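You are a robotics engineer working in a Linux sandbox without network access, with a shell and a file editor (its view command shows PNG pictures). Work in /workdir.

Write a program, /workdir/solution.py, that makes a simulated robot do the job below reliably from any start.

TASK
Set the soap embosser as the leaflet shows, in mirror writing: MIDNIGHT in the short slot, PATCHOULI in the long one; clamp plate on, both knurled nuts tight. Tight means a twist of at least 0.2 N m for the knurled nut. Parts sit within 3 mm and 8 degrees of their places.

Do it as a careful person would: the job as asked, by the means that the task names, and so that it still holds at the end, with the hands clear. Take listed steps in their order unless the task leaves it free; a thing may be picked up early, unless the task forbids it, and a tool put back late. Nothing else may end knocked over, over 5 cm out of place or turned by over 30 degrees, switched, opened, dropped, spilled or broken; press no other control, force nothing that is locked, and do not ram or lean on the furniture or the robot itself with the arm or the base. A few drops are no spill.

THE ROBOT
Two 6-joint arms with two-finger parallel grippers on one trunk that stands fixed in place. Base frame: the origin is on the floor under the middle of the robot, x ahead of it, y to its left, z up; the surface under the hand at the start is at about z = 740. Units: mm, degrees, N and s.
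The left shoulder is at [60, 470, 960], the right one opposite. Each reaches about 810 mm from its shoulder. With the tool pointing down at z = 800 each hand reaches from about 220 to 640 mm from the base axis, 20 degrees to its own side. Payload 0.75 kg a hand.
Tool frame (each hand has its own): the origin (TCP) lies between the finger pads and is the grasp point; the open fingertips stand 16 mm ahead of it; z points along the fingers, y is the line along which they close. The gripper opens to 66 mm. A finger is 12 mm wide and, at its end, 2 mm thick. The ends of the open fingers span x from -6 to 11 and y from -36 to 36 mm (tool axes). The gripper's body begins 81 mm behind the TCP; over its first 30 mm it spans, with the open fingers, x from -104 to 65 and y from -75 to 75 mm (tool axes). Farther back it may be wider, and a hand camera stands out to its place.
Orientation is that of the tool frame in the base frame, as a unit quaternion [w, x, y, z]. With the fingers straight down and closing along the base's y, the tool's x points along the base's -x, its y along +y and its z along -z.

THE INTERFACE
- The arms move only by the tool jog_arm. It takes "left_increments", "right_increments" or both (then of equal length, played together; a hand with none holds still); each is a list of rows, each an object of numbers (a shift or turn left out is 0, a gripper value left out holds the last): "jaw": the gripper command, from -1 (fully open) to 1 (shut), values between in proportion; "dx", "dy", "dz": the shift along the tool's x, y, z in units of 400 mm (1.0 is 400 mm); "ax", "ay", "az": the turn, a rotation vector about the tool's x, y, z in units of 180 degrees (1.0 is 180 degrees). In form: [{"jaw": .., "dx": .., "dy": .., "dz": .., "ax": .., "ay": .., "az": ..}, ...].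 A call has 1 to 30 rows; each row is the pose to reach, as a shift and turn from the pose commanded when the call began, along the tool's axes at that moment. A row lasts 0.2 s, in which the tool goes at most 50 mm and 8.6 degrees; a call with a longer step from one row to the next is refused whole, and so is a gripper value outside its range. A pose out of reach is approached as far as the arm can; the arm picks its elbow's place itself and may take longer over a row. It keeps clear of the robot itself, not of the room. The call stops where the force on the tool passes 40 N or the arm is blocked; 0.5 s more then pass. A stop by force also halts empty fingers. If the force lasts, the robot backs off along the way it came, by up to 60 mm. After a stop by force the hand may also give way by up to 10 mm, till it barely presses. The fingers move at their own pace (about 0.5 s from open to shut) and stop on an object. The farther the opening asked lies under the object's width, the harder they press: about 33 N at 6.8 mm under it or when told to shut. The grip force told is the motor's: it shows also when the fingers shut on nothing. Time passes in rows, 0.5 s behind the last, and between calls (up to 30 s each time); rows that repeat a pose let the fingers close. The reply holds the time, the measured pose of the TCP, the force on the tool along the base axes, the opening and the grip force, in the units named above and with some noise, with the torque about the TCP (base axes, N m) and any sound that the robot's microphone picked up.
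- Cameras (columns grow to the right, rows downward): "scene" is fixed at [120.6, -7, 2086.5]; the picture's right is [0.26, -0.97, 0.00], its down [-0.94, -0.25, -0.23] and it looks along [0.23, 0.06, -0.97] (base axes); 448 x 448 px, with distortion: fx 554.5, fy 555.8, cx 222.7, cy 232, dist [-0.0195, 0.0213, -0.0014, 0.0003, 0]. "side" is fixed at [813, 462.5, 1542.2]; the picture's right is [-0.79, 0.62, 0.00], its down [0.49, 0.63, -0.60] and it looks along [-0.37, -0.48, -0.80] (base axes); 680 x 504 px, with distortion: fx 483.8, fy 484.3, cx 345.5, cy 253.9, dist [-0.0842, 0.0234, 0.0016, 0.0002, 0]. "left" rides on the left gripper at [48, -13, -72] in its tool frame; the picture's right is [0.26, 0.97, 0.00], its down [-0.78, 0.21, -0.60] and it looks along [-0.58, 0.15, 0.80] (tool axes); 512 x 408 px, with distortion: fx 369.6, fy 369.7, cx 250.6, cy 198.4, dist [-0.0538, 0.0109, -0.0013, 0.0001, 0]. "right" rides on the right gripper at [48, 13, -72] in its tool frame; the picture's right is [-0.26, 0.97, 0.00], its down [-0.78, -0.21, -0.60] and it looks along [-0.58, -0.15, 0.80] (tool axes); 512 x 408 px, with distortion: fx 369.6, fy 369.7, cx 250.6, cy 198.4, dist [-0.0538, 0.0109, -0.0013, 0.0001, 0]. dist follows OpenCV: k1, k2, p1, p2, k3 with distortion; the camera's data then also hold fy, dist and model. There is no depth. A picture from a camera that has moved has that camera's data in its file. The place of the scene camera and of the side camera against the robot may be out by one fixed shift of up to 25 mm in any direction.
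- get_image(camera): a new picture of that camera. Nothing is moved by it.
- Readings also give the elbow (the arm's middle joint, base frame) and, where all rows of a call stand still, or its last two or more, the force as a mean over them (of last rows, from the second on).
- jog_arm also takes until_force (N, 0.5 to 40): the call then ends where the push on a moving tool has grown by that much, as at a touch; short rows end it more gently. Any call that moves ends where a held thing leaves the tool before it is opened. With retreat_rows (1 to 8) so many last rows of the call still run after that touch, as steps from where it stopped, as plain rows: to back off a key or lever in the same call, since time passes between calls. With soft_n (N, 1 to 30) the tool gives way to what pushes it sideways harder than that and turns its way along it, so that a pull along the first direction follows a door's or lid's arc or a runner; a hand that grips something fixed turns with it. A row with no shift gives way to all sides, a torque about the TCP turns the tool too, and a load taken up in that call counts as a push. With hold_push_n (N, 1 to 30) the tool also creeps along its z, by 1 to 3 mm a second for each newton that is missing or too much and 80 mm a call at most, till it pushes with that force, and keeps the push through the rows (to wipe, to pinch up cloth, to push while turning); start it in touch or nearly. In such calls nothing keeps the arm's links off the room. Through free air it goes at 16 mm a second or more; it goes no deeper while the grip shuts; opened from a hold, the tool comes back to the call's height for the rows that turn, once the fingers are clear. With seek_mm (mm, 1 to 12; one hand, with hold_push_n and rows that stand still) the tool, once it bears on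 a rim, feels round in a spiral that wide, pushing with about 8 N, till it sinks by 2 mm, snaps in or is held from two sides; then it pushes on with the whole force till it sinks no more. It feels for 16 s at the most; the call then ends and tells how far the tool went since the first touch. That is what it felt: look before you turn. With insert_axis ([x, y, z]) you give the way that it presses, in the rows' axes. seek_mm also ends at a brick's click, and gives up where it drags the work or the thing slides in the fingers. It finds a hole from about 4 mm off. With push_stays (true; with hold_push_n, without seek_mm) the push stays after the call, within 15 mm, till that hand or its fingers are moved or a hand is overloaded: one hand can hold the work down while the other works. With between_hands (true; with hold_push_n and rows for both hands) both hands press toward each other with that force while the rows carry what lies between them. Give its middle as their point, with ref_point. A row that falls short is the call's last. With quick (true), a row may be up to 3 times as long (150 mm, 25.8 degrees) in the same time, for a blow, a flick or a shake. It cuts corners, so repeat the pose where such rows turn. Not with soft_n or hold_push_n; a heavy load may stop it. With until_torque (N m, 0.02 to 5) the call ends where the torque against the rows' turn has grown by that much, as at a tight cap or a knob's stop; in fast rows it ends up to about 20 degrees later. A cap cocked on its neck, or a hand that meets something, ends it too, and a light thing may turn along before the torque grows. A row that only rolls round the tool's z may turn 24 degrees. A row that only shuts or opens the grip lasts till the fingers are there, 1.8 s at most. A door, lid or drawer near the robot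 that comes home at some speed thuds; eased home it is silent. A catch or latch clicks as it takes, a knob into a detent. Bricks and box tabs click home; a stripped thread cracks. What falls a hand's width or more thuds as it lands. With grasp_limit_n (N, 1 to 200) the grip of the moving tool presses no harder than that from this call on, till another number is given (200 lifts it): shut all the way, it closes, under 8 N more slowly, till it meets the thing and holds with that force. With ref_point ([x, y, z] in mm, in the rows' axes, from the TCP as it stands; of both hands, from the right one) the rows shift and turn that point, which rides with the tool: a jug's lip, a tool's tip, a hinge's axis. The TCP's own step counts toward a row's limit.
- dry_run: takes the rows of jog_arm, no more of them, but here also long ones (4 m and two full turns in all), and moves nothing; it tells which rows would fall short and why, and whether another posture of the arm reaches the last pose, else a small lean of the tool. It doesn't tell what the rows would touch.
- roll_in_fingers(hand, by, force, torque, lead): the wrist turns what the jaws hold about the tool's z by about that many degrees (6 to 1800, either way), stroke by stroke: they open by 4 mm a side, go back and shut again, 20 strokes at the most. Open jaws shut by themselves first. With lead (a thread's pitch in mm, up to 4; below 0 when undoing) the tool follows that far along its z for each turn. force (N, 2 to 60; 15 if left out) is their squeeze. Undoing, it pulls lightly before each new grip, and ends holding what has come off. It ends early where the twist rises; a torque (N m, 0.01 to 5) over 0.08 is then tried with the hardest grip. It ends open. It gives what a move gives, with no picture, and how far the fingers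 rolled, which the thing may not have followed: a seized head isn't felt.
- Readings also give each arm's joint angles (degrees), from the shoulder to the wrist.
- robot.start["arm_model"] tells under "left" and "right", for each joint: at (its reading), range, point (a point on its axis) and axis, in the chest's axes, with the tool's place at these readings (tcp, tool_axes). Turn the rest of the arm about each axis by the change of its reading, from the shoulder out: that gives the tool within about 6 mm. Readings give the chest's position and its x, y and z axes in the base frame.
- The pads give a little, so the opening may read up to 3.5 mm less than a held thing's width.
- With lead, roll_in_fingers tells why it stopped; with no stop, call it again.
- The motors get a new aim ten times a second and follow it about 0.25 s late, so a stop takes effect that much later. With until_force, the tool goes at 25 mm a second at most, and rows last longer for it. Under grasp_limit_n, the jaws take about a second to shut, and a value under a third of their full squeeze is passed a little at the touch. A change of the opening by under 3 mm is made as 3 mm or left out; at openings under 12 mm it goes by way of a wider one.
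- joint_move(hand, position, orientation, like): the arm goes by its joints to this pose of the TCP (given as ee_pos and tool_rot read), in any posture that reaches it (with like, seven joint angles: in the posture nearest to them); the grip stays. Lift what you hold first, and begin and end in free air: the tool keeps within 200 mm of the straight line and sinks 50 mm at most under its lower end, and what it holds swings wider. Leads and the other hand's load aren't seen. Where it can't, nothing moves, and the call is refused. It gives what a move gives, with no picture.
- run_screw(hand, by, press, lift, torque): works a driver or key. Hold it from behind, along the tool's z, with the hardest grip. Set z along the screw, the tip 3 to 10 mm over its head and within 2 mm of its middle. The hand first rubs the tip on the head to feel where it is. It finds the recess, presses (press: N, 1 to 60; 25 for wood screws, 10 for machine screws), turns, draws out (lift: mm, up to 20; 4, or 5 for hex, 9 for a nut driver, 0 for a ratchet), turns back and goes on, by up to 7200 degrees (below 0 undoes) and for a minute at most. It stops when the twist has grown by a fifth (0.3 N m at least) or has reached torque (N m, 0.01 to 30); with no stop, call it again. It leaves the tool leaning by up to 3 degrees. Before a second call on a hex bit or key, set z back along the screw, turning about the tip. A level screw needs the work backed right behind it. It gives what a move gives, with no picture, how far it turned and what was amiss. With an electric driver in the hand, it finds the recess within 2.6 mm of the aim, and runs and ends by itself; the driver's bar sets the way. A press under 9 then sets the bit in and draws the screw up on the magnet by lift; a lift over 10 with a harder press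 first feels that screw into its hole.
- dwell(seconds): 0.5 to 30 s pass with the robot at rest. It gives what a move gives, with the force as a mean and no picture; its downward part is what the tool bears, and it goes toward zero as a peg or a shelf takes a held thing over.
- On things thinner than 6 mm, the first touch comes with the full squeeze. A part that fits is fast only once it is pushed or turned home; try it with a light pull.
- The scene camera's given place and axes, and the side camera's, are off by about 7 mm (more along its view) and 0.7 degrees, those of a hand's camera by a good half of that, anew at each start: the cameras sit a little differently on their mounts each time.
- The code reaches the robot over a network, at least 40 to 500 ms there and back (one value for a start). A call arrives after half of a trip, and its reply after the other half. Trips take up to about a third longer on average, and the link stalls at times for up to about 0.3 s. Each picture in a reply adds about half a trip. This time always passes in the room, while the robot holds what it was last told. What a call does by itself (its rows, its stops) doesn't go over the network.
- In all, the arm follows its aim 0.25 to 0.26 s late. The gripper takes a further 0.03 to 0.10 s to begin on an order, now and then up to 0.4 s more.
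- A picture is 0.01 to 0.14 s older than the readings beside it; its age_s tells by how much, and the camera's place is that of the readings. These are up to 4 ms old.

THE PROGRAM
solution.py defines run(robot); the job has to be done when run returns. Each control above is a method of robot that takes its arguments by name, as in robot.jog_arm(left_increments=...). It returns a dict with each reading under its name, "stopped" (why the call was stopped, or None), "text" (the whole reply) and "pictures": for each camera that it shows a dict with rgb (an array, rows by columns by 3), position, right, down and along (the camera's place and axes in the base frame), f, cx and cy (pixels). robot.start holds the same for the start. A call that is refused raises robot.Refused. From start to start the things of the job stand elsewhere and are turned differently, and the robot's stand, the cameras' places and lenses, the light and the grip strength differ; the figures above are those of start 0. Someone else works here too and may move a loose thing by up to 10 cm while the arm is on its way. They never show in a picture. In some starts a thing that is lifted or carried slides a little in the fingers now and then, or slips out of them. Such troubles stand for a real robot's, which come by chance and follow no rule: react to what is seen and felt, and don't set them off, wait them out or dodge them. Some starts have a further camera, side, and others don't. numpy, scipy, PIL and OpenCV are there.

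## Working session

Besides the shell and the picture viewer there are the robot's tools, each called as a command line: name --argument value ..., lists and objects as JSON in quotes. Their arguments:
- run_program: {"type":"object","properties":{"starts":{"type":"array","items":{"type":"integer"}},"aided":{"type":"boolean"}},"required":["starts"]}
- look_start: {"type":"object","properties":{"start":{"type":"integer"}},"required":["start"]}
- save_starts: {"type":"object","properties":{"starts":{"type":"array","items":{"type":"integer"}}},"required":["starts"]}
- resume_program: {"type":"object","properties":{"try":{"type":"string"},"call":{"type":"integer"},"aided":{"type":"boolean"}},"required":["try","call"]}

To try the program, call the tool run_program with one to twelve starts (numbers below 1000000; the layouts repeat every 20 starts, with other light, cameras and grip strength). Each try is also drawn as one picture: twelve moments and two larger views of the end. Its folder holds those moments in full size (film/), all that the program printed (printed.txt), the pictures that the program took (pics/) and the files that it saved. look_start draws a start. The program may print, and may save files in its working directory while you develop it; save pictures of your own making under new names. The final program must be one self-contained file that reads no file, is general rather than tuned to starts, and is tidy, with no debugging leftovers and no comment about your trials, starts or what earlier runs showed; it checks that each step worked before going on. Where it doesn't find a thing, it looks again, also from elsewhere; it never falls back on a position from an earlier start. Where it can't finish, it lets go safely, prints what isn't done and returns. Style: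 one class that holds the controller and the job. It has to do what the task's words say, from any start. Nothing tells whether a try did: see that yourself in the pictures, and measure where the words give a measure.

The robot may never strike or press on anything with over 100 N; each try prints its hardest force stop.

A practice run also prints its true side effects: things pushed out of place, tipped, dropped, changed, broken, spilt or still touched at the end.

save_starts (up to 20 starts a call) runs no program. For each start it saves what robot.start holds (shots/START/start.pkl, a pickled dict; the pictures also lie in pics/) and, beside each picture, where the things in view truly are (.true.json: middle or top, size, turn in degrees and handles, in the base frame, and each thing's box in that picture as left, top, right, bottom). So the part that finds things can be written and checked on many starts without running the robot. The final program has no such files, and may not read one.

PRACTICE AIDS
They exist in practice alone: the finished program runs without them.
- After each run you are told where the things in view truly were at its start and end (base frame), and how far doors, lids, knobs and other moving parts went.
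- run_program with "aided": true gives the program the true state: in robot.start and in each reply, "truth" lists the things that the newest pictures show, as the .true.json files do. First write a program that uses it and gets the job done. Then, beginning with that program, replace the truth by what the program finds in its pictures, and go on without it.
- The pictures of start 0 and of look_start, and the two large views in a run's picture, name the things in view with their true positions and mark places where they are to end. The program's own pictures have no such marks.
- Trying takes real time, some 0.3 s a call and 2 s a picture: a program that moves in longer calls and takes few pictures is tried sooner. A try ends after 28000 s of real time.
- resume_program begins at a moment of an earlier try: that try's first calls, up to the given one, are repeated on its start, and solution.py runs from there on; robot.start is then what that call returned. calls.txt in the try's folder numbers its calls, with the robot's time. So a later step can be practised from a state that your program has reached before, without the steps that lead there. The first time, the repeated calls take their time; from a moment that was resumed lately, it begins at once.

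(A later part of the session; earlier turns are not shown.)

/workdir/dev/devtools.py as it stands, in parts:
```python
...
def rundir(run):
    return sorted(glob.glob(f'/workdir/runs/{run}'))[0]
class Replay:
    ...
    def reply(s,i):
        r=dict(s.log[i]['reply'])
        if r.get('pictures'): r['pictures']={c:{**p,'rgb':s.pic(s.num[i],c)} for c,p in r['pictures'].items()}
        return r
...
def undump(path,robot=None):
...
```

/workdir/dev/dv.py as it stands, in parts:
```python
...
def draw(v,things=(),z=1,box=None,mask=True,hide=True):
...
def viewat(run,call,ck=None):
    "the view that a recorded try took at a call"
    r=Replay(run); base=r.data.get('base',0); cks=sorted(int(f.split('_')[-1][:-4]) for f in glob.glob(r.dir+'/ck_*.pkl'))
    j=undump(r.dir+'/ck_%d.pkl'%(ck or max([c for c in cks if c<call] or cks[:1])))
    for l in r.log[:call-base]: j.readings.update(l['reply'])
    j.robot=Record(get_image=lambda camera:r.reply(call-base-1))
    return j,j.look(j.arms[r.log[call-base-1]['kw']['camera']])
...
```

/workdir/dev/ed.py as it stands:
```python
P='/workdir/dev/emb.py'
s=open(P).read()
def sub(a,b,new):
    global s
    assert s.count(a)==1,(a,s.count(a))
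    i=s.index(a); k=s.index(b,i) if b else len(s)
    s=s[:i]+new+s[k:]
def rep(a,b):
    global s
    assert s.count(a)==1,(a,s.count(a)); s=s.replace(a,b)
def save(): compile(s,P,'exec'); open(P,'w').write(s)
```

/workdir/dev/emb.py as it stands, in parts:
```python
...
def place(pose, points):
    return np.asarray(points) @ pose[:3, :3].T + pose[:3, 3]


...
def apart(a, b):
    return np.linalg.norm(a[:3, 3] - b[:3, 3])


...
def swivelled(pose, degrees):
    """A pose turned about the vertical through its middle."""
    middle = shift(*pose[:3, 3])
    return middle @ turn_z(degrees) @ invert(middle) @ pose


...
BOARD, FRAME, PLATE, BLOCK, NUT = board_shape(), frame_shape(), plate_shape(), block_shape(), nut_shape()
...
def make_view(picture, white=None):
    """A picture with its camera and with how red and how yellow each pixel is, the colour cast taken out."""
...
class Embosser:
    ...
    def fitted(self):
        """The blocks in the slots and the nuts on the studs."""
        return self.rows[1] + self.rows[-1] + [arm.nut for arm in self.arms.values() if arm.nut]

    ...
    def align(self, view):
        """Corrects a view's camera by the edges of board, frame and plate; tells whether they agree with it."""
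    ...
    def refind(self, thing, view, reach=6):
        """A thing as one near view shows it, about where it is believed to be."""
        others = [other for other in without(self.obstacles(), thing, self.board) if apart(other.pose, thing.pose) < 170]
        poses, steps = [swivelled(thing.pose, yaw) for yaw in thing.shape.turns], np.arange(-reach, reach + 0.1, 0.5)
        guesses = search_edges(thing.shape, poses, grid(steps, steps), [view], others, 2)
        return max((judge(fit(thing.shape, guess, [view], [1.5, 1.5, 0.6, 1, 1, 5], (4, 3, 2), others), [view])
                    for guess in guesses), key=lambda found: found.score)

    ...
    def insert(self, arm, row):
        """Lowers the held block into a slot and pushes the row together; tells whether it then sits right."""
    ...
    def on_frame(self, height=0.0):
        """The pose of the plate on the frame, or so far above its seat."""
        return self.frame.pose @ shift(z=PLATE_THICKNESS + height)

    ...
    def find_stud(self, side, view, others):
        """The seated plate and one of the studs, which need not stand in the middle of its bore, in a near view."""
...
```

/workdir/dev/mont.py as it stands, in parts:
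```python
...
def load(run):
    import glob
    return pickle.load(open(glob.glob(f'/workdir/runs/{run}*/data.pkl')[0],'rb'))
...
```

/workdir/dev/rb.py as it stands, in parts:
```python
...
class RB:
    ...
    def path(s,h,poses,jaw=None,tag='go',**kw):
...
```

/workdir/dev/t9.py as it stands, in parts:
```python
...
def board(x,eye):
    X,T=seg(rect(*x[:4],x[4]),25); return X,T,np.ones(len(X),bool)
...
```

run_program --starts '[29,31,21,35,27,33,39,26]'

```text
start 29: the program ran to its end; ended at 3442 s after 1547 calls; force stops 0; side effects: none; picture: runs/024_start29/film.png
truly, at the start (base frame, mm): clamp plate middle [442.0, 56.0, 762.0], turned -90.0 degrees; letter m block middle [616.0, -28.0, 762.0], turned 50.0 degrees; letter i block middle [396.0, 202.0, 762.0], turned 126.0 degrees; letter d block middle [552.0, 209.0, 762.0], turned 172.0 degrees; letter n block middle [413.0, -183.0, 762.0], turned 25.0 degrees; letter i block middle [365.0, -71.0, 747.0], turned -177.0 degrees; letter g block middle [581.0, 311.0, 762.0], turned 55.0 degrees; letter h block middle [656.0, 265.0, 748.0], turned 104.0 degrees; letter t block middle [443.0, 223.0, 762.0], turned -149.0 degrees; letter p block middle [504.0, -207.0, 762.0], turned -145.0 degrees; letter a block middle [421.0, 300.0, 762.0], turned 43.0 degrees; letter t block middle [364.0, -160.0, 754.0], turned 70.0 degrees; letter c block middle [398.0, 249.0, 762.0], turned 126.0 degrees; letter h block middle [493.0, 261.0, 762.0], turned 12.0 degrees; letter o block middle [638.0, 103.0, 754.0], turned -176.0 degrees; letter u block middle [452.0, -234.0, 754.0], turned 0.0 degrees
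truly, at the end (base frame, mm): clamp plate middle [549.0, 57.0, 764.0], turned -90.0 degrees; letter m block middle [566.0, 8.0, 770.0], turned -90.0 degrees; letter i block middle [566.0, 22.0, 770.0], turned 90.0 degrees; letter d block middle [566.0, 36.0, 770.0], turned -90.0 degrees; letter n block middle [566.0, 50.0, 770.0], turned 91.0 degrees; letter i block middle [533.0, 111.0, 770.0], turned 90.0 degrees; letter g block middle [566.0, 77.0, 770.0], turned -90.0 degrees; letter h block middle [534.0, 55.0, 770.0], turned -90.0 degrees; letter t block middle [565.0, 106.0, 770.0], turned -90.0 degrees; letter p block middle [534.0, -1.0, 770.0], turned -90.0 degrees; letter a block middle [534.0, 13.0, 770.0], turned -90.0 degrees; letter t block middle [534.0, 27.0, 770.0], turned -90.0 degrees; letter c block middle [534.0, 41.0, 770.0], turned -90.0 degrees; letter h block middle [565.0, 91.0, 770.0], turned -90.0 degrees; letter o block middle [533.0, 68.0, 770.0], turned 90.0 degrees; letter u block middle [533.0, 82.0, 770.0], turned -90.0 degrees
Trouble with letter 7 of PATCHOULI: no way to take it was found.
Trouble with letter 7 of PATCHOULI: no way to take it was found.
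Trouble with letter 7 of PATCHOULI: no way to take it was found.
Trouble with letter 7 of PATCHOULI: no way to take it was found.
Trouble with letter 7 of PATCHOULI: no way to take it was found.
Trouble with the clamp plate: the fingers did not close on it.
Trouble with putting on the right nut: no way to take it was found.
Trouble with putting on the right nut: no way to take it was found.
Trouble with putting on the right nut: no way to take it was found.
Trouble with putting on the right nut: no way to take it was found.
Trouble with putting on the right nut: no way to take it was found.
Trouble with putting on the right nut: no way to take it was found.
Trouble with putting on the right nut: no way to take it was found.
Trouble with putting on the right nut: no way to take it was found.
Not done: the left nut, the right nut, tightening the nuts.

start 31: the program ran to its end; ended at 2869 s after 1472 calls; force stops 0; side effects: none; picture: runs/024_start31/film.png
truly, at the start (base frame, mm): clamp plate middle [442.0, 56.0, 762.0], turned -90.0 degrees; letter m block middle [356.0, -153.0, 747.0], turned -129.0 degrees; letter i block middle [394.0, 240.0, 762.0], turned -34.0 degrees; letter d block middle [607.0, 272.0, 762.0], turned 127.0 degrees; letter n block middle [641.0, 115.0, 747.0], turned -25.0 degrees; letter i block middle [429.0, 254.0, 762.0], turned 155.0 degrees; letter g block middle [482.0, 258.0, 762.0], turned -67.0 degrees; letter h block middle [611.0, 166.0, 762.0], turned 81.0 degrees; letter t block middle [363.0, 161.0, 754.0], turned 152.0 degrees; letter p block middle [620.0, -104.0, 762.0], turned 80.0 degrees; letter a block middle [597.0, 200.0, 762.0], turned 68.0 degrees; letter t block middle [614.0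, 73.0, 762.0], turned 98.0 degrees; letter c block middle [437.0, 213.0, 762.0], turned -178.0 degrees; letter h block middle [416.0, 321.0, 762.0], turned 7.0 degrees; letter o block middle [620.0, 41.0, 762.0], turned -100.0 degrees; letter u block middle [439.0, -128.0, 762.0], turned 91.0 degrees
truly, at the end (base frame, mm): clamp plate middle [552.0, 57.0, 764.0], turned -90.0 degrees; letter m block middle [568.0, 7.0, 770.0], turned -90.0 degrees; letter i block middle [568.0, 63.0, 770.0], turned -90.0 degrees; letter d block middle [568.0, 35.0, 770.0], turned -90.0 degrees; letter n block middle [568.0, 49.0, 770.0], turned 90.0 degrees; letter i block middle [568.0, 21.0, 770.0], turned -90.0 degrees; letter g block middle [568.0, 76.0, 770.0], turned -90.0 degrees; letter h block middle [568.0, 90.0, 770.0], turned -90.0 degrees; letter t block middle [536.0, 28.0, 770.0], turned -90.0 degrees; letter p block middle [536.0, 0.0, 770.0], turned -90.0 degrees; letter a block middle [537.0, 14.0, 770.0], turned -90.0 degrees; letter t block middle [568.0, 104.0, 770.0], turned -90.0 degrees; letter c block middle [536.0, 42.0, 770.0], turned -90.0 degrees; letter h block middle [536.0, 56.0, 770.0], turned 90.0 degrees; letter o block middle [536.0, 69.0, 770.0], turned -90.0 degrees; letter u block middle [536.0, 84.0, 770.0], turned -90.0 degrees
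Trouble with the clamp plate: the fingers did not close on it.
Trouble with the clamp plate: the fingers did not close on it.
Trouble with putting on the right nut: the plate is not where it was.
Trouble with putting on the right nut: the plate is not where it was.
Trouble with putting on the right nut: the plate is not where it was.
Trouble with putting on the right nut: the plate is not where it was.
Trouble with putting on the right nut: the plate is not where it was.
Trouble with putting on the right nut: the plate is not where it was.
Trouble with putting on the right nut: the plate is not where it was.
Trouble with putting on the right nut: the plate is not where it was.
Not done: the left nut, the right nut, tightening the nuts.

start 21: the program ran to its end; ended at 132 s after 58 calls; force stops 0; side effects: none; picture: runs/024_start21/film.png
truly, at the start (base frame, mm): clamp plate middle [392.0, 106.0, 762.0], turned -90.0 degrees; letter m block middle [370.0, -79.0, 762.0], turned 105.0 degrees; letter i block middle [315.0, 70.0, 747.0], turned -85.0 degrees; letter d block middle [448.0, 173.0, 762.0], turned -4.0 degrees; letter n block middle [528.0, -39.0, 762.0], turned 30.0 degrees; letter i block middle [393.0, 305.0, 762.0], turned 145.0 degrees; letter g block middle [432.0, 274.0, 762.0], turned -67.0 degrees; letter h block middle [567.0, -5.0, 762.0], turned -109.0 degrees; letter t block middle [382.0, -45.0, 762.0], turned -180.0 degrees; letter p block middle [558.0, 95.0, 762.0], turned -90.0 degrees; letter a block middle [475.0, 259.0, 762.0], turned 153.0 degrees; letter t block middle [402.0, -194.0, 754.0], turned 20.0 degrees; letter c block middle [346.0, 354.0, 762.0], turned -145.0 degrees; letter h block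 middle [592.0, 220.0, 754.0], turned -39.0 degrees; letter o block middle [337.0, -11.0, 762.0], turned -139.0 degrees; letter u block middle [337.0, -151.0, 762.0], turned -116.0 degrees
truly, at the end (base frame, mm): clamp plate middle [392.0, 106.0, 762.0], turned -90.0 degrees; letter m block middle [370.0, -79.0, 762.0], turned 105.0 degrees; letter i block middle [315.0, 70.0, 747.0], turned -85.0 degrees; letter d block middle [448.0, 173.0, 762.0], turned -4.0 degrees; letter n block middle [528.0, -39.0, 762.0], turned 30.0 degrees; letter i block middle [393.0, 305.0, 762.0], turned 145.0 degrees; letter g block middle [432.0, 274.0, 762.0], turned -67.0 degrees; letter h block middle [567.0, -5.0, 762.0], turned -109.0 degrees; letter t block middle [382.0, -45.0, 762.0], turned -180.0 degrees; letter p block middle [558.0, 95.0, 762.0], turned -90.0 degrees; letter a block middle [475.0, 259.0, 762.0], turned 153.0 degrees; letter t block middle [402.0, -194.0, 754.0], turned 20.0 degrees; letter c block middle [346.0, 354.0, 762.0], turned -145.0 degrees; letter h block middle [592.0, 220.0, 754.0], turned -39.0 degrees; letter o block middle [337.0, -11.0, 762.0], turned -139.0 degrees; letter u block middle [337.0, -151.0, 762.0], turned -116.0 degrees
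^^^^^
  File "/workdir/dev/emb.py", line 659, in solve
    return inverse(arm.side, invert(self.base(arm)) @ pose) - arm.calibration[:6]
                             ~~~~~~~~~~~~~~~~~~~~~~~^~~~~~
ValueError: matmul: Input operand 1 does not have enough dimensions (has 0, gufunc core with signature (n?,k),(k,m?)->(n?,m?) requires 1)
Trouble with finding the parts: matmul: Input operand 1 does not have enough dimensions (has 0, gufunc core with signature (n?,k),(k,m?)->(n?,m?) requires 1).
Traceback (most recent call last):
  File "/workdir/dev/emb.py", line 814, in travel
    route = self.route(arm, self.solve(arm, pose), height)
                            ~~~~~~~~~~^^^^^^^^^^^
  File "/workdir/dev/emb.py", line 659, in solve
    return inverse(arm.side, invert(self.base(arm)) @ pose) - arm.calibration[:6]
                             ~~~~~~~~~~~~~~~~~~~~~~~^~~~~~
ValueError: matmul: Input operand 1 does not have enough dimensions (has 0, gufunc core with signature (n?,k),(k,m?)->(n?,m?) requires 1)
Trouble with finding the parts: matmul: Input operand 1 does not have enough dimensions (has 0, gufunc core with signature (n?,k),(k,m?)->(n?,m?) requires 1).
Traceback (most recent call last):
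  File "/workdir/dev/emb.py", line 814, in travel
    route = self.route(arm, self.solve(arm, pose), height)
                            ~~~~~~~~~~^^^^^^^^^^^
  File "/workdir/dev/emb.py", line 659, in solve
    return inverse(arm.side, invert(self.base(arm)) @ pose) - arm.calibration[:6]
                             ~~~~~~~~~~~~~~~~~~~~~~~^~~~~~
ValueError: matmul: Input operand 1 does not have enough dimensions (has 0, gufunc core with signature (n?,k),(k,m?)->(n?,m?) requires 1)
Trouble with finding the parts: matmul: Input operand 1 does not have enough dimensions (has 0, gufunc core with signature (n?,k),(k,m?)->(n?,m?) requires 1).
Traceback (most recent call last):
  File "/workdir/dev/emb.py", line 814, in travel
    route = self.route(arm, self.solve(arm, pose), height)
                            ~~~~~~~~~~^^^^^^^^^^^
  File "/workdir/dev/emb.py", line 659, in solve
    return inverse(arm.side, invert(self.base(arm)) @ pose) - arm.calibration[:6]
                             ~~~~~~~~~~~~~~~~~~~~~~~^~~~~~
ValueError: matmul: Input operand 1 does not have enough dimensions (has 0, gufunc core with signature (n?,k),(k,m?)->(n?,m?) requires 1)
Not done: MIDNIGHT of MIDNIGHT, PATCHOULI of PATCHOULI, the clamp plate, the left nut, the right nut, tightening the nuts.

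start 35: the program ran to its end; ended at 3060 s after 1444 calls; force stops 0; side effects: none; picture: runs/024_start35/film.png
truly, at the start (base frame, mm): clamp plate middle [342.0, 156.0, 762.0], turned -90.0 degrees; letter m block middle [301.0, -84.0, 762.0], turned 142.0 degrees; letter i block middle [410.0, 307.0, 762.0], turned 104.0 degrees; letter d block middle [286.0, 365.0, 762.0], turned -116.0 degrees; letter n block middle [476.0, -112.0, 762.0], turned 166.0 degrees; letter i block middle [298.0, 297.0, 762.0], turned -9.0 degrees; letter g block middle [252.0, 240.0, 748.0], turned -90.0 degrees; letter h block middle [540.0, 430.0, 754.0], turned 117.0 degrees; letter t block middle [475.0, 4.0, 762.0], turned 101.0 degrees; letter p block middle [247.0, 10.0, 747.0], turned 18.0 degrees; letter a block middle [363.0, 319.0, 762.0], turned -23.0 degrees; letter t block middle [563.0, 23.0, 747.0], turned -3.0 degrees; letter c block middle [553.0, 86.0, 747.0], turned 38.0 degrees; letter h block middle [515.0, 121.0, 762.0], turned -125.0 degrees; letter o block middle [508.0, 222.0, 762.0], turned -92.0 degrees; letter u block middle [355.0, -83.0, 762.0], turned -16.0 degrees
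truly, at the end (base frame, mm): clamp plate middle [452.0, 157.0, 764.0], turned -90.0 degrees; letter m block middle [468.0, 107.0, 770.0], turned -90.0 degrees; letter i block middle [468.0, 162.0, 770.0], turned -90.0 degrees; letter d block middle [468.0, 135.0, 770.0], turned -90.0 degrees; letter n block middle [468.0, 148.0, 770.0], turned -90.0 degrees; letter i block middle [468.0, 121.0, 770.0], turned 90.0 degrees; letter g block middle [468.0, 176.0, 770.0], turned -90.0 degrees; letter h block middle [436.0, 155.0, 770.0], turned -90.0 degrees; letter t block middle [468.0, 204.0, 770.0], turned -90.0 degrees; letter p block middle [436.0, 100.0, 770.0], turned -90.0 degrees; letter a block middle [436.0, 113.0, 770.0], turned -90.0 degrees; letter t block middle [436.0, 127.0, 770.0], turned -90.0 degrees; letter c block middle [436.0, 141.0, 770.0], turned -90.0 degrees; letter h block middle [468.0, 190.0, 770.0], turned 90.0 degrees; letter o block middle [436.0, 169.0, 770.0], turned -89.0 degrees; letter u block middle [436.0, 183.0, 770.0], turned -90.0 degrees
Trouble with the clamp plate: the fingers did not close on it.
Trouble with the clamp plate: the fingers did not close on it.
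Trouble with putting on the right nut: the plate is not where it was.
Trouble with putting on the right nut: the plate is not where it was.
Trouble with putting on the right nut: the plate is not where it was.
Trouble with putting on the right nut: the plate is not where it was.
Trouble with putting on the right nut: the plate is not where it was.
Trouble with putting on the right nut: the plate is not where it was.
Trouble with putting on the right nut: the plate is not where it was.
Trouble with putting on the right nut: the plate is not where it was.
Not done: the left nut, the right nut, tightening the nuts.

start 27: the program ran to its end; ended at 2716 s after 1441 calls; force stops 0; side effects: none; picture: runs/024_start27/film.png
truly, at the start (base frame, mm): clamp plate middle [342.0, 6.0, 762.0], turned -90.0 degrees; letter m block middle [512.0, -64.0, 762.0], turned -180.0 degrees; letter i block middle [519.0, 121.0, 762.0], turned -44.0 degrees; letter d block middle [268.0, 122.0, 754.0], turned -135.0 degrees; letter n block middle [264.0, 26.0, 748.0], turned 94.0 degrees; letter i block middle [393.0, 236.0, 762.0], turned -139.0 degrees; letter g block middle [512.0, 45.0, 762.0], turned 109.0 degrees; letter h block middle [540.0, -175.0, 754.0], turned -82.0 degrees; letter t block middle [322.0, -221.0, 762.0], turned 31.0 degrees; letter p block middle [541.0, -112.0, 754.0], turned -116.0 degrees; letter a block middle [558.0, 274.0, 747.0], turned 57.0 degrees; letter t block middle [387.0, -229.0, 762.0], turned -14.0 degrees; letter c block middle [385.0, 161.0, 762.0], turned 26.0 degrees; letter h block middle [477.0, 242.0, 762.0], turned 28.0 degrees; letter o block middle [260.0, -31.0, 747.0], turned -131.0 degrees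; letter u block middle [435.0, -189.0, 762.0], turned 92.0 degrees
truly, at the end (base frame, mm): clamp plate middle [454.0, 5.0, 764.0], turned -90.0 degrees; letter m block middle [470.0, -44.0, 770.0], turned -90.0 degrees; letter i block middle [438.0, 61.0, 770.0], turned -90.0 degrees; letter d block middle [470.0, -17.0, 770.0], turned -90.0 degrees; letter n block middle [470.0, -3.0, 770.0], turned 90.0 degrees; letter i block middle [470.0, 11.0, 770.0], turned 90.0 degrees; letter g block middle [470.0, 25.0, 770.0], turned -90.0 degrees; letter h block middle [470.0, 39.0, 770.0], turned -90.0 degrees; letter t block middle [470.0, 53.0, 770.0], turned -90.0 degrees; letter p block middle [438.0, -52.0, 770.0], turned -90.0 degrees; letter a block middle [438.0, -38.0, 770.0], turned -90.0 degrees; letter t block middle [438.0, -24.0, 770.0], turned -90.0 degrees; letter c block middle [438.0, -10.0, 770.0], turned -90.0 degrees; letter h block middle [438.0, 4.0, 770.0], turned -90.0 degrees; letter o block middle [438.0, 18.0, 770.0], turned 90.0 degrees; letter u block middle [438.0, 32.0, 770.0], turned -90.0 degrees
Trouble with letter 6 of PATCHOULI: no block with that letter was found.
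Trouble with letter 6 of PATCHOULI: no block with that letter was found.
Trouble with the clamp plate: the fingers did not close on it.
Trouble with putting on the right nut: the plate is not where it was.
Trouble with putting on the right nut: the plate is not where it was.
Trouble with putting on the right nut: it is not where it should be.
Trouble with putting on the right nut: the plate is not where it was.
Trouble with putting on the right nut: the plate is not where it was.
Trouble with putting on the right nut: the plate is not where it was.
Trouble with putting on the right nut: the plate is not where it was.
Trouble with putting on the right nut: the plate is not where it was.
Not done: the left nut, the right nut, tightening the nuts.

start 33: the program ran to its end; ended at 2645 s after 1187 calls; force stops 0; side effects: none; picture: runs/024_start33/film.png
truly, at the start (base frame, mm): clamp plate middle [392.0, 6.0, 762.0], turned -90.0 degrees; letter m block middle [562.0, -193.0, 762.0], turned -96.0 degrees; letter i block middle [387.0, 283.0, 762.0], turned 92.0 degrees; letter d block middle [590.0, 166.0, 754.0], turned -179.0 degrees; letter n block middle [566.0, -16.0, 762.0], turned 109.0 degrees; letter i block middle [315.0, 101.0, 754.0], turned 71.0 degrees; letter g block middle [540.0, 208.0, 762.0], turned 66.0 degrees; letter h block middle [594.0, 211.0, 754.0], turned 158.0 degrees; letter t block middle [315.0, -215.0, 754.0], turned 24.0 degrees; letter p block middle [466.0, -265.0, 762.0], turned -135.0 degrees; letter a block middle [377.0, 197.0, 762.0], turned 157.0 degrees; letter t block middle [580.0, -296.0, 747.0], turned -76.0 degrees; letter c block middle [563.0, 36.0, 762.0], turned 173.0 degrees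; letter h block middle [345.0, 280.0, 762.0], turned -81.0 degrees; letter o block middle [296.0, 0.0, 748.0], turned 75.0 degrees; letter u block middle [550.0, -226.0, 762.0], turned -108.0 degrees
truly, at the end (base frame, mm): clamp plate middle [502.0, 5.0, 764.0], turned -90.0 degrees; letter m block middle [518.0, -45.0, 770.0], turned -90.0 degrees; letter i block middle [486.0, 60.0, 770.0], turned -90.0 degrees; letter d block middle [518.0, -18.0, 770.0], turned -90.0 degrees; letter n block middle [518.0, -4.0, 770.0], turned -90.0 degrees; letter i block middle [518.0, 10.0, 770.0], turned -90.0 degrees; letter g block middle [518.0, 24.0, 770.0], turned -90.0 degrees; letter h block middle [518.0, 38.0, 770.0], turned 90.0 degrees; letter t block middle [518.0, 52.0, 770.0], turned -90.0 degrees; letter p block middle [486.0, -52.0, 770.0], turned -90.0 degrees; letter a block middle [486.0, -38.0, 770.0], turned -90.0 degrees; letter t block middle [486.0, -24.0, 770.0], turned -89.0 degrees; letter c block middle [486.0, -10.0, 770.0], turned -90.0 degrees; letter h block middle [486.0, 4.0, 770.0], turned 90.0 degrees; letter o block middle [486.0, 18.0, 770.0], turned 90.0 degrees; letter u block middle [486.0, 32.0, 770.0], turned -90.0 degrees
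Trouble with the clamp plate: the fingers did not close on it.
Trouble with the clamp plate: the fingers did not close on it.
Trouble with the clamp plate: the fingers did not close on it.
Trouble with the clamp plate: the fingers did not close on it.
Trouble with the clamp plate: the fingers did not close on it.
Trouble with the clamp plate: the fingers did not close on it.
Trouble with the clamp plate: the fingers did not close on it.
Trouble with the clamp plate: the fingers did not close on it.
Not done: the clamp plate, the left nut, the right nut, tightening the nuts.

start 39: the program ran to its end; ended at 2833 s after 1171 calls; force stops 0; side effects: none; picture: runs/024_start39/film.png
truly, at the start (base frame, mm): clamp plate middle [392.0, 56.0, 762.0], turned -90.0 degrees; letter m block middle [477.0, -188.0, 762.0], turned 143.0 degrees; letter i block middle [319.0, 210.0, 754.0], turned 151.0 degrees; letter d block middle [506.0, 236.0, 762.0], turned 80.0 degrees; letter n block middle [535.0, -243.0, 747.0], turned 96.0 degrees; letter i block middle [450.0, 272.0, 762.0], turned -96.0 degrees; letter g block middle [381.0, 231.0, 762.0], turned 100.0 degrees; letter h block middle [601.0, 129.0, 749.0], turned 75.0 degrees; letter t block middle [557.0, 62.0, 762.0], turned -148.0 degrees; letter p block middle [403.0, -209.0, 762.0], turned 80.0 degrees; letter a block middle [592.0, 222.0, 754.0], turned -161.0 degrees; letter t block middle [299.0, -71.0, 747.0], turned -150.0 degrees; letter c block middle [535.0, 205.0, 762.0], turned 91.0 degrees; letter h block middle [592.0, 309.0, 754.0], turned 144.0 degrees; letter o block middle [338.0, 53.0, 762.0], turned -180.0 degrees; letter u block middle [592.0, -45.0, 754.0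], turned -83.0 degrees
truly, at the end (base frame, mm): clamp plate middle [392.0, 56.0, 762.0], turned -90.0 degrees; letter m block middle [518.0, 6.0, 770.0], turned -90.0 degrees; letter i block middle [517.0, 20.0, 770.0], turned 90.0 degrees; letter d block middle [518.0, 34.0, 770.0], turned -90.0 degrees; letter n block middle [518.0, 48.0, 770.0], turned 90.0 degrees; letter i block middle [517.0, 61.0, 770.0], turned 90.0 degrees; letter g block middle [518.0, 75.0, 770.0], turned -90.0 degrees; letter h block middle [601.0, 129.0, 749.0], turned 75.0 degrees; letter t block middle [485.0, 27.0, 770.0], turned -88.0 degrees; letter p block middle [485.0, -1.0, 770.0], turned -90.0 degrees; letter a block middle [485.0, 13.0, 770.0], turned -90.0 degrees; letter t block middle [517.0, 103.0, 770.0], turned -90.0 degrees; letter c block middle [485.0, 42.0, 770.0], turned -91.0 degrees; letter h block middle [518.0, 89.0, 770.0], turned 90.0 degrees; letter o block middle [338.0, 53.0, 762.0], turned -180.0 degrees; letter u block middle [592.0, -45.0, 754.0], turned -83.0 degrees
Trouble with letter 4 of MIDNIGHT: no way to take it was found.
Trouble with letter 4 of MIDNIGHT: no way to take it was found.
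Trouble with letter 4 of MIDNIGHT: no way to take it was found.
Trouble with letter 5 of PATCHOULI: no way to take it was found.
Trouble with letter 5 of PATCHOULI: no way to take it was found.
Trouble with letter 5 of PATCHOULI: no way to take it was found.
Trouble with letter 5 of PATCHOULI: no way to take it was found.
Trouble with letter 5 of PATCHOULI: no way to take it was found.
Trouble with letter 5 of PATCHOULI: no way to take it was found.
Trouble with letter 5 of PATCHOULI: no way to take it was found.
Trouble with letter 5 of PATCHOULI: no way to take it was found.
Not done: HOULI of PATCHOULI, the clamp plate, the left nut, the right nut, tightening the nuts.

start 26: the program ran to its end; ended at 3050 s after 1501 calls; force stops 0; side effects: none; picture: runs/024_start26/film.png
truly, at the start (base frame, mm): clamp plate middle [342.0, 106.0, 762.0], turned -90.0 degrees; letter m block middle [245.0, -104.0, 747.0], turned 142.0 degrees; letter i block middle [250.0, 340.0, 748.0], turned 107.0 degrees; letter d block middle [516.0, 278.0, 762.0], turned 115.0 degrees; letter n block middle [285.0, 72.0, 762.0], turned -143.0 degrees; letter i block middle [394.0, 282.0, 762.0], turned -37.0 degrees; letter g block middle [387.0, 341.0, 762.0], turned -67.0 degrees; letter h block middle [341.0, 379.0, 762.0], turned -123.0 degrees; letter t block middle [346.0, 273.0, 762.0], turned 91.0 degrees; letter p block middle [512.0, 139.0, 762.0], turned 123.0 degrees; letter a block middle [536.0, 390.0, 754.0], turned 85.0 degrees; letter t block middle [379.0, -206.0, 747.0], turned 137.0 degrees; letter c block middle [432.0, 285.0, 762.0], turned 126.0 degrees; letter h block middle [538.0, 356.0, 754.0], turned -174.0 degrees; letter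 o block middle [264.0, -148.0, 754.0], turned 159.0 degrees; letter u block middle [420.0, -154.0, 762.0], turned -38.0 degrees
truly, at the end (base frame, mm): clamp plate middle [451.0, 105.0, 764.0], turned -91.0 degrees; letter m block middle [467.0, 56.0, 770.0], turned -90.0 degrees; letter i block middle [435.0, 161.0, 770.0], turned 90.0 degrees; letter d block middle [467.0, 84.0, 770.0], turned -90.0 degrees; letter n block middle [467.0, 98.0, 770.0], turned -90.0 degrees; letter i block middle [467.0, 111.0, 770.0], turned -90.0 degrees; letter g block middle [467.0, 125.0, 770.0], turned -90.0 degrees; letter h block middle [435.0, 105.0, 770.0], turned 90.0 degrees; letter t block middle [467.0, 153.0, 770.0], turned -90.0 degrees; letter p block middle [435.0, 49.0, 770.0], turned -91.0 degrees; letter a block middle [435.0, 63.0, 770.0], turned -90.0 degrees; letter t block middle [435.0, 77.0, 770.0], turned -90.0 degrees; letter c block middle [435.0, 91.0, 770.0], turned -90.0 degrees; letter h block middle [467.0, 139.0, 770.0], turned 90.0 degrees; letter o block middle [435.0, 119.0, 770.0], turned 90.0 degrees; letter u block middle [435.0, 133.0, 770.0], turned -90.0 degrees
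Trouble with letter 1 of MIDNIGHT: it is not where it should be.
Trouble with the clamp plate: the plate did not go down over the letters.
Trouble with the clamp plate: the fingers did not close on it.
Trouble with the clamp plate: it is not where it should be.
Trouble with the clamp plate: the fingers did not close on it.
Trouble with putting on the right nut: the plate is not where it was.
Trouble with putting on the right nut: the plate is not where it was.
Trouble with putting on the right nut: the plate is not where it was.
Trouble with putting on the right nut: the plate is not where it was.
Trouble with putting on the right nut: the plate is not where it was.
Trouble with putting on the right nut: the plate is not where it was.
Trouble with putting on the right nut: the plate is not where it was.
Trouble with putting on the right nut: the plate is not where it was.
Not done: the left nut, the right nut, tightening the nuts.
```

```bash
cd /workdir && export OMP_NUM_THREADS=1; cat > e.py <<'E'
import sys; sys.path.insert(0,'/workdir/dev')
from ed import rep,sub,save
rep('''    def refind(self, thing, view, reach=6):
        """A thing as one near view shows it, about where it is believed to be."""''','''    def refind(self, thing, view, reach=6, pose=None):
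        """A thing as one near view shows it, about where it is believed to be or about another pose."""
        pose = thing.pose if pose is None else pose''')
rep('''if apart(other.pose, thing.pose) < 170]
        poses, steps = [swivelled(thing.pose, yaw)''','''if apart(other.pose, pose) < 170]
        poses, steps = [swivelled(pose, yaw)''')
rep("self.refind(Record(shape=PLATE, pose=self.on_frame()), view, 9)","self.refind(self.plate, view, 9, self.on_frame())")
save()
E
python e.py; cat > t.py <<'E'
import sys; sys.path.insert(0,'/workdir/dev')
from dv import *
for s in (29,31,35,27,33,26):
    run=f'024_start{s}'; d=pickle.load(open(rundir(run)+'/log.pkl','rb')); out=[]
    N=[l.split() for l in open(f'runs/{run}/notes.txt')]
    calls=[(int(w[0]),w[2]) for w in N if w[1]=='stud']
    for c,old in calls[:3]+calls[-1:]:
        j,v=viewat(run,c); 
        if not j.plate_on: j.plate.pose=j.on_frame(); j.align(v)
        side=np.sign(place(invert(j.frame.pose),v.camera[:3,3]+140*v.camera[:3,2])[1])
        pl,st=j.find_stud(side,v,j.fitted()); out.append('%d %s>%.2f/%.2f(%d)'%(c,old,pl.score,st.score,st.count))
    print(run,*out)
E
python t.py; sed -n '/    def high_viewpoint/,/    def register/p; /    def calibrate/,/    def map_clutter/p' dev/emb.py | grep -v "self.note("; head -12 runs/024_start21/notes.txt | cut -c1-150; head -5 runs/024_start21/printed.txt | cut -c1-200
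```

```text
024_start29 1096 0.28>0.86/0.81(46) 1098 0.28>0.91/0.85(46) 1168 0.87>0.87/0.92(46) 1173 0.85>0.84/0.85(42)
024_start31 786 0.28>0.90/0.89(46) 788 0.23>0.82/0.84(46) 851 0.19>0.91/0.91(46) 1460 0.15>0.57/0.92(29)
024_start35 747 0.35>0.88/0.87(46) 749 0.27>0.87/0.78(46) 816 0.27>0.85/0.88(46) 1432 0.21>0.63/0.91(42)
024_start27 859 0.29>0.83/0.73(46) 861 0.22>0.87/0.81(46) 922 0.84>0.85/0.78(46) 1428 0.11>0.76/0.91(46)
024_start33 716 0.16>0.88/0.89(46) 718 0.23>0.80/0.85(46) 781 0.22>0.86/0.89(46) 1176 0.23>0.81/0.85(46)
024_start26 712 0.12>0.86/0.84(46) 714 0.20>0.84/0.89(46) 811 0.13>0.88/0.89(46) 1489 0.22>0.57/0.88(46)
    def high_viewpoint(self, arm, target, swing, tilt):
        """A pose well above everything that sees the target, as near to the wished angles as reach allows."""
        outward, options = heading(target - arm.shoulder[:3, 3]), []
        for yaw in range(-120, 121, 15):
            for lean in range(-35, 26, 5):
                pose = pointing(outward + yaw, lean)
                camera = pose @ self.mount(arm)
                span = max(250, (target[2] + camera[2, 3] - 910) / camera[2, 2])
                pose[:3, 3] = target - camera[:3, 3] - span * camera[:3, 2]
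                if leeway(self.solve(arm, pose)) > 0 and 230 < pose[0, 3] < self.board.pose[0, 3] + 110:
                    options.append((abs(yaw - swing * arm.side) + 3 * abs(lean - tilt), pose))
        return min(options, key=lambda option: option[0])[1] if options else None

    def find_layout(self):
        """Rough poses of board, frame and plate from the camera overhead."""
        view = make_view(self.call("get_image", camera="scene")["pictures"]["scene"])
        board = search_face([view], BOARD, shift(450, 0, BOARD_Z), 320, range(-90, 90, 2))
        things = [Record(shape=BOARD, pose=board)]
        for shape, height in ((FRAME, FRAME_HEIGHT), (PLATE, 16)):
            pose = search_face([view], shape, board @ shift(z=height), 110, range(-30, 31, 2))
            things.append(Record(shape=shape, pose=pose))
        self.board, self.frame, self.plate = things

    def register(self, view):
    def calibrate(self):
        """Looks the board over with both hands and learns from that how the arms truly stand."""
        views = []
        middle = (self.frame.pose[:3, 3] + self.plate.pose[:3, 3]) / 2
        for arm in self.arms.values():
            self.use(arm)
            angles = ((0, -15), (60, -20), (105, -5), (30, 10), (-45, -25), (-75, 0))
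            poses = [self.high_viewpoint(arm, middle, swing, tilt) for swing, tilt in angles]
            for pose in poses:
                self.travel(arm, pose)
                if self.find_fingers(arm):
                    break
            for pose in poses:
                self.travel(arm, pose)
                views.append(self.look(arm))
                self.register(views[-1])
                self.adjust(views)
            views += self.scan(arm, views)
            self.park(arm)
        things = [self.board, self.frame, self.plate]
        self.board.pose = fit(BOARD, self.board.pose, views, [8, 8, 0.01, 0.01, 0.01, 2], (20, 14, 10, 6),
                              things[1:]).pose
        for _ in range(2):
            for view in views:
                self.align(view)
                masks = [visible(view, place(thing.pose, thing.shape.points), things) for thing in things]
                view.matches = [(thing, match_edges(view, thing.shape, thing.pose, 2, seen))
                                for thing, seen in zip(things, masks) if seen.any()]
            self.adjust(views)
        self.battens = Record(shape=BATTENS, pose=self.plate.pose)
        return [view for view in views if self.align(view)]

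    def scan(self, arm, earlier):
        """Takes views of the hand's half of the work until every place has been seen a few times."""
        cells = place(self.board.pose, grid(range(-170, 171, 34), arm.side * np.arange(-20, 301, 32), [10]))
        targets = place(self.board.pose, grid((-130, -45, 45, 130), arm.side * np.array([30, 110, 190, 260])))
        for point in self.lost:
            if arm.side * (point[1] - self.board.pose[1, 3]) > 0:
                cells = np.vstack([cells, point + grid(range(-105, 106, 35), range(-105, 106, 35))])
                targets = np.vstack([targets, point + grid((-60, 0, 60), (-60, 0, 60))])
        sample_view = self.look(arm)

        def sees(view):
            return visible(view, cells, []) & (np.linalg.norm(cells - view.camera[:3, 3], axis=1) < 350)

        options = []
        for i, target in enumerate(targets):
            for swing in (-60 + (i + self.scans) % 3 * 20, 40 + (i + self.scans) % 4 * 20):
                pose = self.high_viewpoint(arm, target, swing, -25)
                if pose is not None:
                    sample_view.camera = pose @ self.mount(arm)
                    options.append((pose, sees(sample_view)))
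        counts, poses = np.sum([np.zeros(len(cells))] + [sees(view) for view in earlier], 0), []
        while options and len(poses) < 12 + 3 * len(self.lost) and (counts < 3).mean() > 0.02:
            options.sort(key=lambda option: (option[1] * 0.3 ** counts).sum())
            pose, seen = options.pop()
            poses.append(pose)
            counts += seen
        views = []
        while poses:
            here = self.joints(arm)
            poses.sort(key=lambda pose: -abs(self.solve(arm, pose) - here).max())
            self.travel(arm, poses.pop())
            views.append(self.look(arm))
        return views

    def map_clutter(self, views):
0 CHECK finding the parts
5 TROUBLE matmul: Input operand 1 does not have enough dimensions (has 0, gufunc core with signature (n?,k),(k,m?)->(n?,m?) requires 1)
5 CHECK trouble
9 found
9 CHECK finding the parts
12 TROUBLE matmul: Input operand 1 does not have enough dimensions (has 0, gufunc core with signature (n?,k),(k,m?)->(n?,m?) requires 1)
12 CHECK trouble
16 found
16 CHECK finding the parts
19 TROUBLE matmul: Input operand 1 does not have enough dimensions (has 0, gufunc core with signature (n?,k),(k,m?)->(n?,m?) requires 1)
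19 CHECK trouble
23 found
Trouble with finding the parts: matmul: Input operand 1 does not have enough dimensions (has 0, gufunc core with signature (n?,k),(k,m?)->(n?,m?) requires 1).
Traceback (most recent call last):
  File "/workdir/dev/emb.py", line 814, in travel
    route = self.route(arm, self.solve(arm, pose), height)
                            ~~~~~~~~~~^^^^^^^^^^^
```

```bash
cd /workdir && export OMP_NUM_THREADS=1; sed -n '/^def make_view/,/^def project/p; /^def colour_of/,/^def arc/p; /    def register/,/    def adjust/p' dev/emb.py | grep -v "self.note("; cat > t.py <<'E'
import sys; sys.path.insert(0,'/workdir/dev')
from dv import *
run='024_start21'; r=Replay(run); j=undump(f'runs/{run}/ck_5.pkl')
i=[i for i,l in enumerate(r.log) if l['name']=='get_image'][0]
v=make_view(r.reply(i)['pictures']['scene']); print(j.board.pose[:3,3],j.frame.pose[:3,3],j.plate.pose[:3,3],v.white)
cv2.imwrite('v/a.png',np.hstack([draw(v,[j.board,j.frame,j.plate],mask=False,hide=False),cv2.imread(f'runs/{run}/pics/000_scene.png')]))
E
python t.py
```

```text
def make_view(picture, white=None):
    """A picture with its camera and with how red and how yellow each pixel is, the colour cast taken out."""
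    image = picture["rgb"].astype(np.float32)
    hues = -np.diff(np.log(cv2.GaussianBlur(image, (0, 0), 1.0) + 8))
    if white is None:
        white, bright = np.zeros(2, np.float32), hues[image.max(2) > 60]
        for width in (0.15, 0.12, 0.1, 0.08, 0.06, 0.05):
            white = np.median(bright[(abs(bright - white) < width).all(1)], 0)
    camera = shift(*picture["position"])
    axes = np.array([picture["right"], picture["down"], picture["along"]], float).T
    camera[:3, :3] = Rotation.from_matrix(axes).as_matrix()
    return Record(image=image, camera=camera, free=np.ones(image.shape[:2], np.float32), field=None,
                  red=hues[..., 0] - white[0], yellow=hues[..., 1] - white[1], white=white,
                  focal=np.array([picture["f"], picture.get("fy", picture["f"])]),
                  centre=np.array([picture["cx"], picture["cy"]]) - 0.5,
                  distortion=picture.get("dist", np.zeros(5)))


def project(view, points):
def colour_of(view, shape):
    """From -1 to 1, how much each pixel looks like the face of the board, the plate or the frame."""
    wood, teal = np.clip((view.red - 0.08) / 0.05, -1, 1), np.clip((-view.red - 0.13) / 0.06, -1, 1)
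    return view.free * (wood if shape is BOARD else teal if shape is PLATE else -np.maximum(wood, teal))


def search_face(views, shape, guess, span, turns):
    """The pose near a guess where the shape's face and its rim best match the pictures' colours."""
    cell, rim = 2.0, 12
    half = np.ceil((shape.face[2, :2] + rim) / cell).astype(int)
    x, y = np.meshgrid(*[np.arange(-n, n + 1) * cell for n in half], indexing="ij")
    face, *holes = [(x > r[0, 0]) & (x < r[2, 0]) & (abs(y) < r[2, 1]) for r in [shape.face, *shape.holes]]
    template = np.where(face & ~np.any(holes, 0), 1, -1).astype(np.float32)
    extra = int(span / cell)
    size = int(np.linalg.norm(half + extra))
    steps = np.arange(-size, size + 1) * cell
    points = place(guess, grid(steps, steps)).reshape(len(steps), -1, 3)
    pixels = [project(view, points) for view in views]
    colour = sum(sample(colour_of(view, shape), seen) for view, seen in zip(views, pixels))
    colour /= np.maximum(1, sum(sample(view.free, seen) for view, seen in zip(views, pixels)))
    window = grid(*[np.arange(-n, n + 1) for n in half + extra]).reshape(2 * (half[0] + extra) + 1, -1, 3)
    results = []
    for yaw in turns:
        turned = sample(colour, place(turn_z(yaw), window)[..., 1::-1] + size)
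        _, score, _, (j, i) = cv2.minMaxLoc(cv2.matchTemplate(turned, template, cv2.TM_CCORR))
        results.append((score, guess @ turn_z(yaw) @ shift((i - extra) * cell, (j - extra) * cell)))
    return max(results, key=lambda result: result[0])[1]


def arc(first, last, half_width=3.8, half_height=4.7, x=0.0, y=0.0):
    def register(self, view):
        """Finds frame and plate in a view whose camera is not well known yet."""
        for thing in (self.frame, self.plate):
            found = fit(thing.shape, thing.pose, [view], [3, 3, 3, 1, 1, 1], (5, 3, 2, 2))
            if found.score < 0.7:
                rough = search_face([view], thing.shape, thing.pose, 50, range(-10, 11, 2))
                found = fit(thing.shape, rough, [view], [6, 6, 10, 3, 3, 2], (10, 8, 6, 4, 3, 2, 2))
            found = max((fit(thing.shape, found.pose @ shift(y=along), [view], [3, 3, 6, 2, 2, 1], (5, 4, 3, 2))
                         for along in range(-18, 19, 3)), key=lambda found: found.score)
            if found.score > 0.6 and found.count > 70:
                seen = visible(view, place(found.pose, thing.shape.points), [found])
                view.matches.append((thing, match_edges(view, thing.shape, found.pose, 2, seen)))

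    def adjust(self, views):
[ 507.42 -237.15  748.  ] [ 433.42 -303.15  762.  ] [ 409.42 -345.15  764.  ] [0.03 0.08]
```

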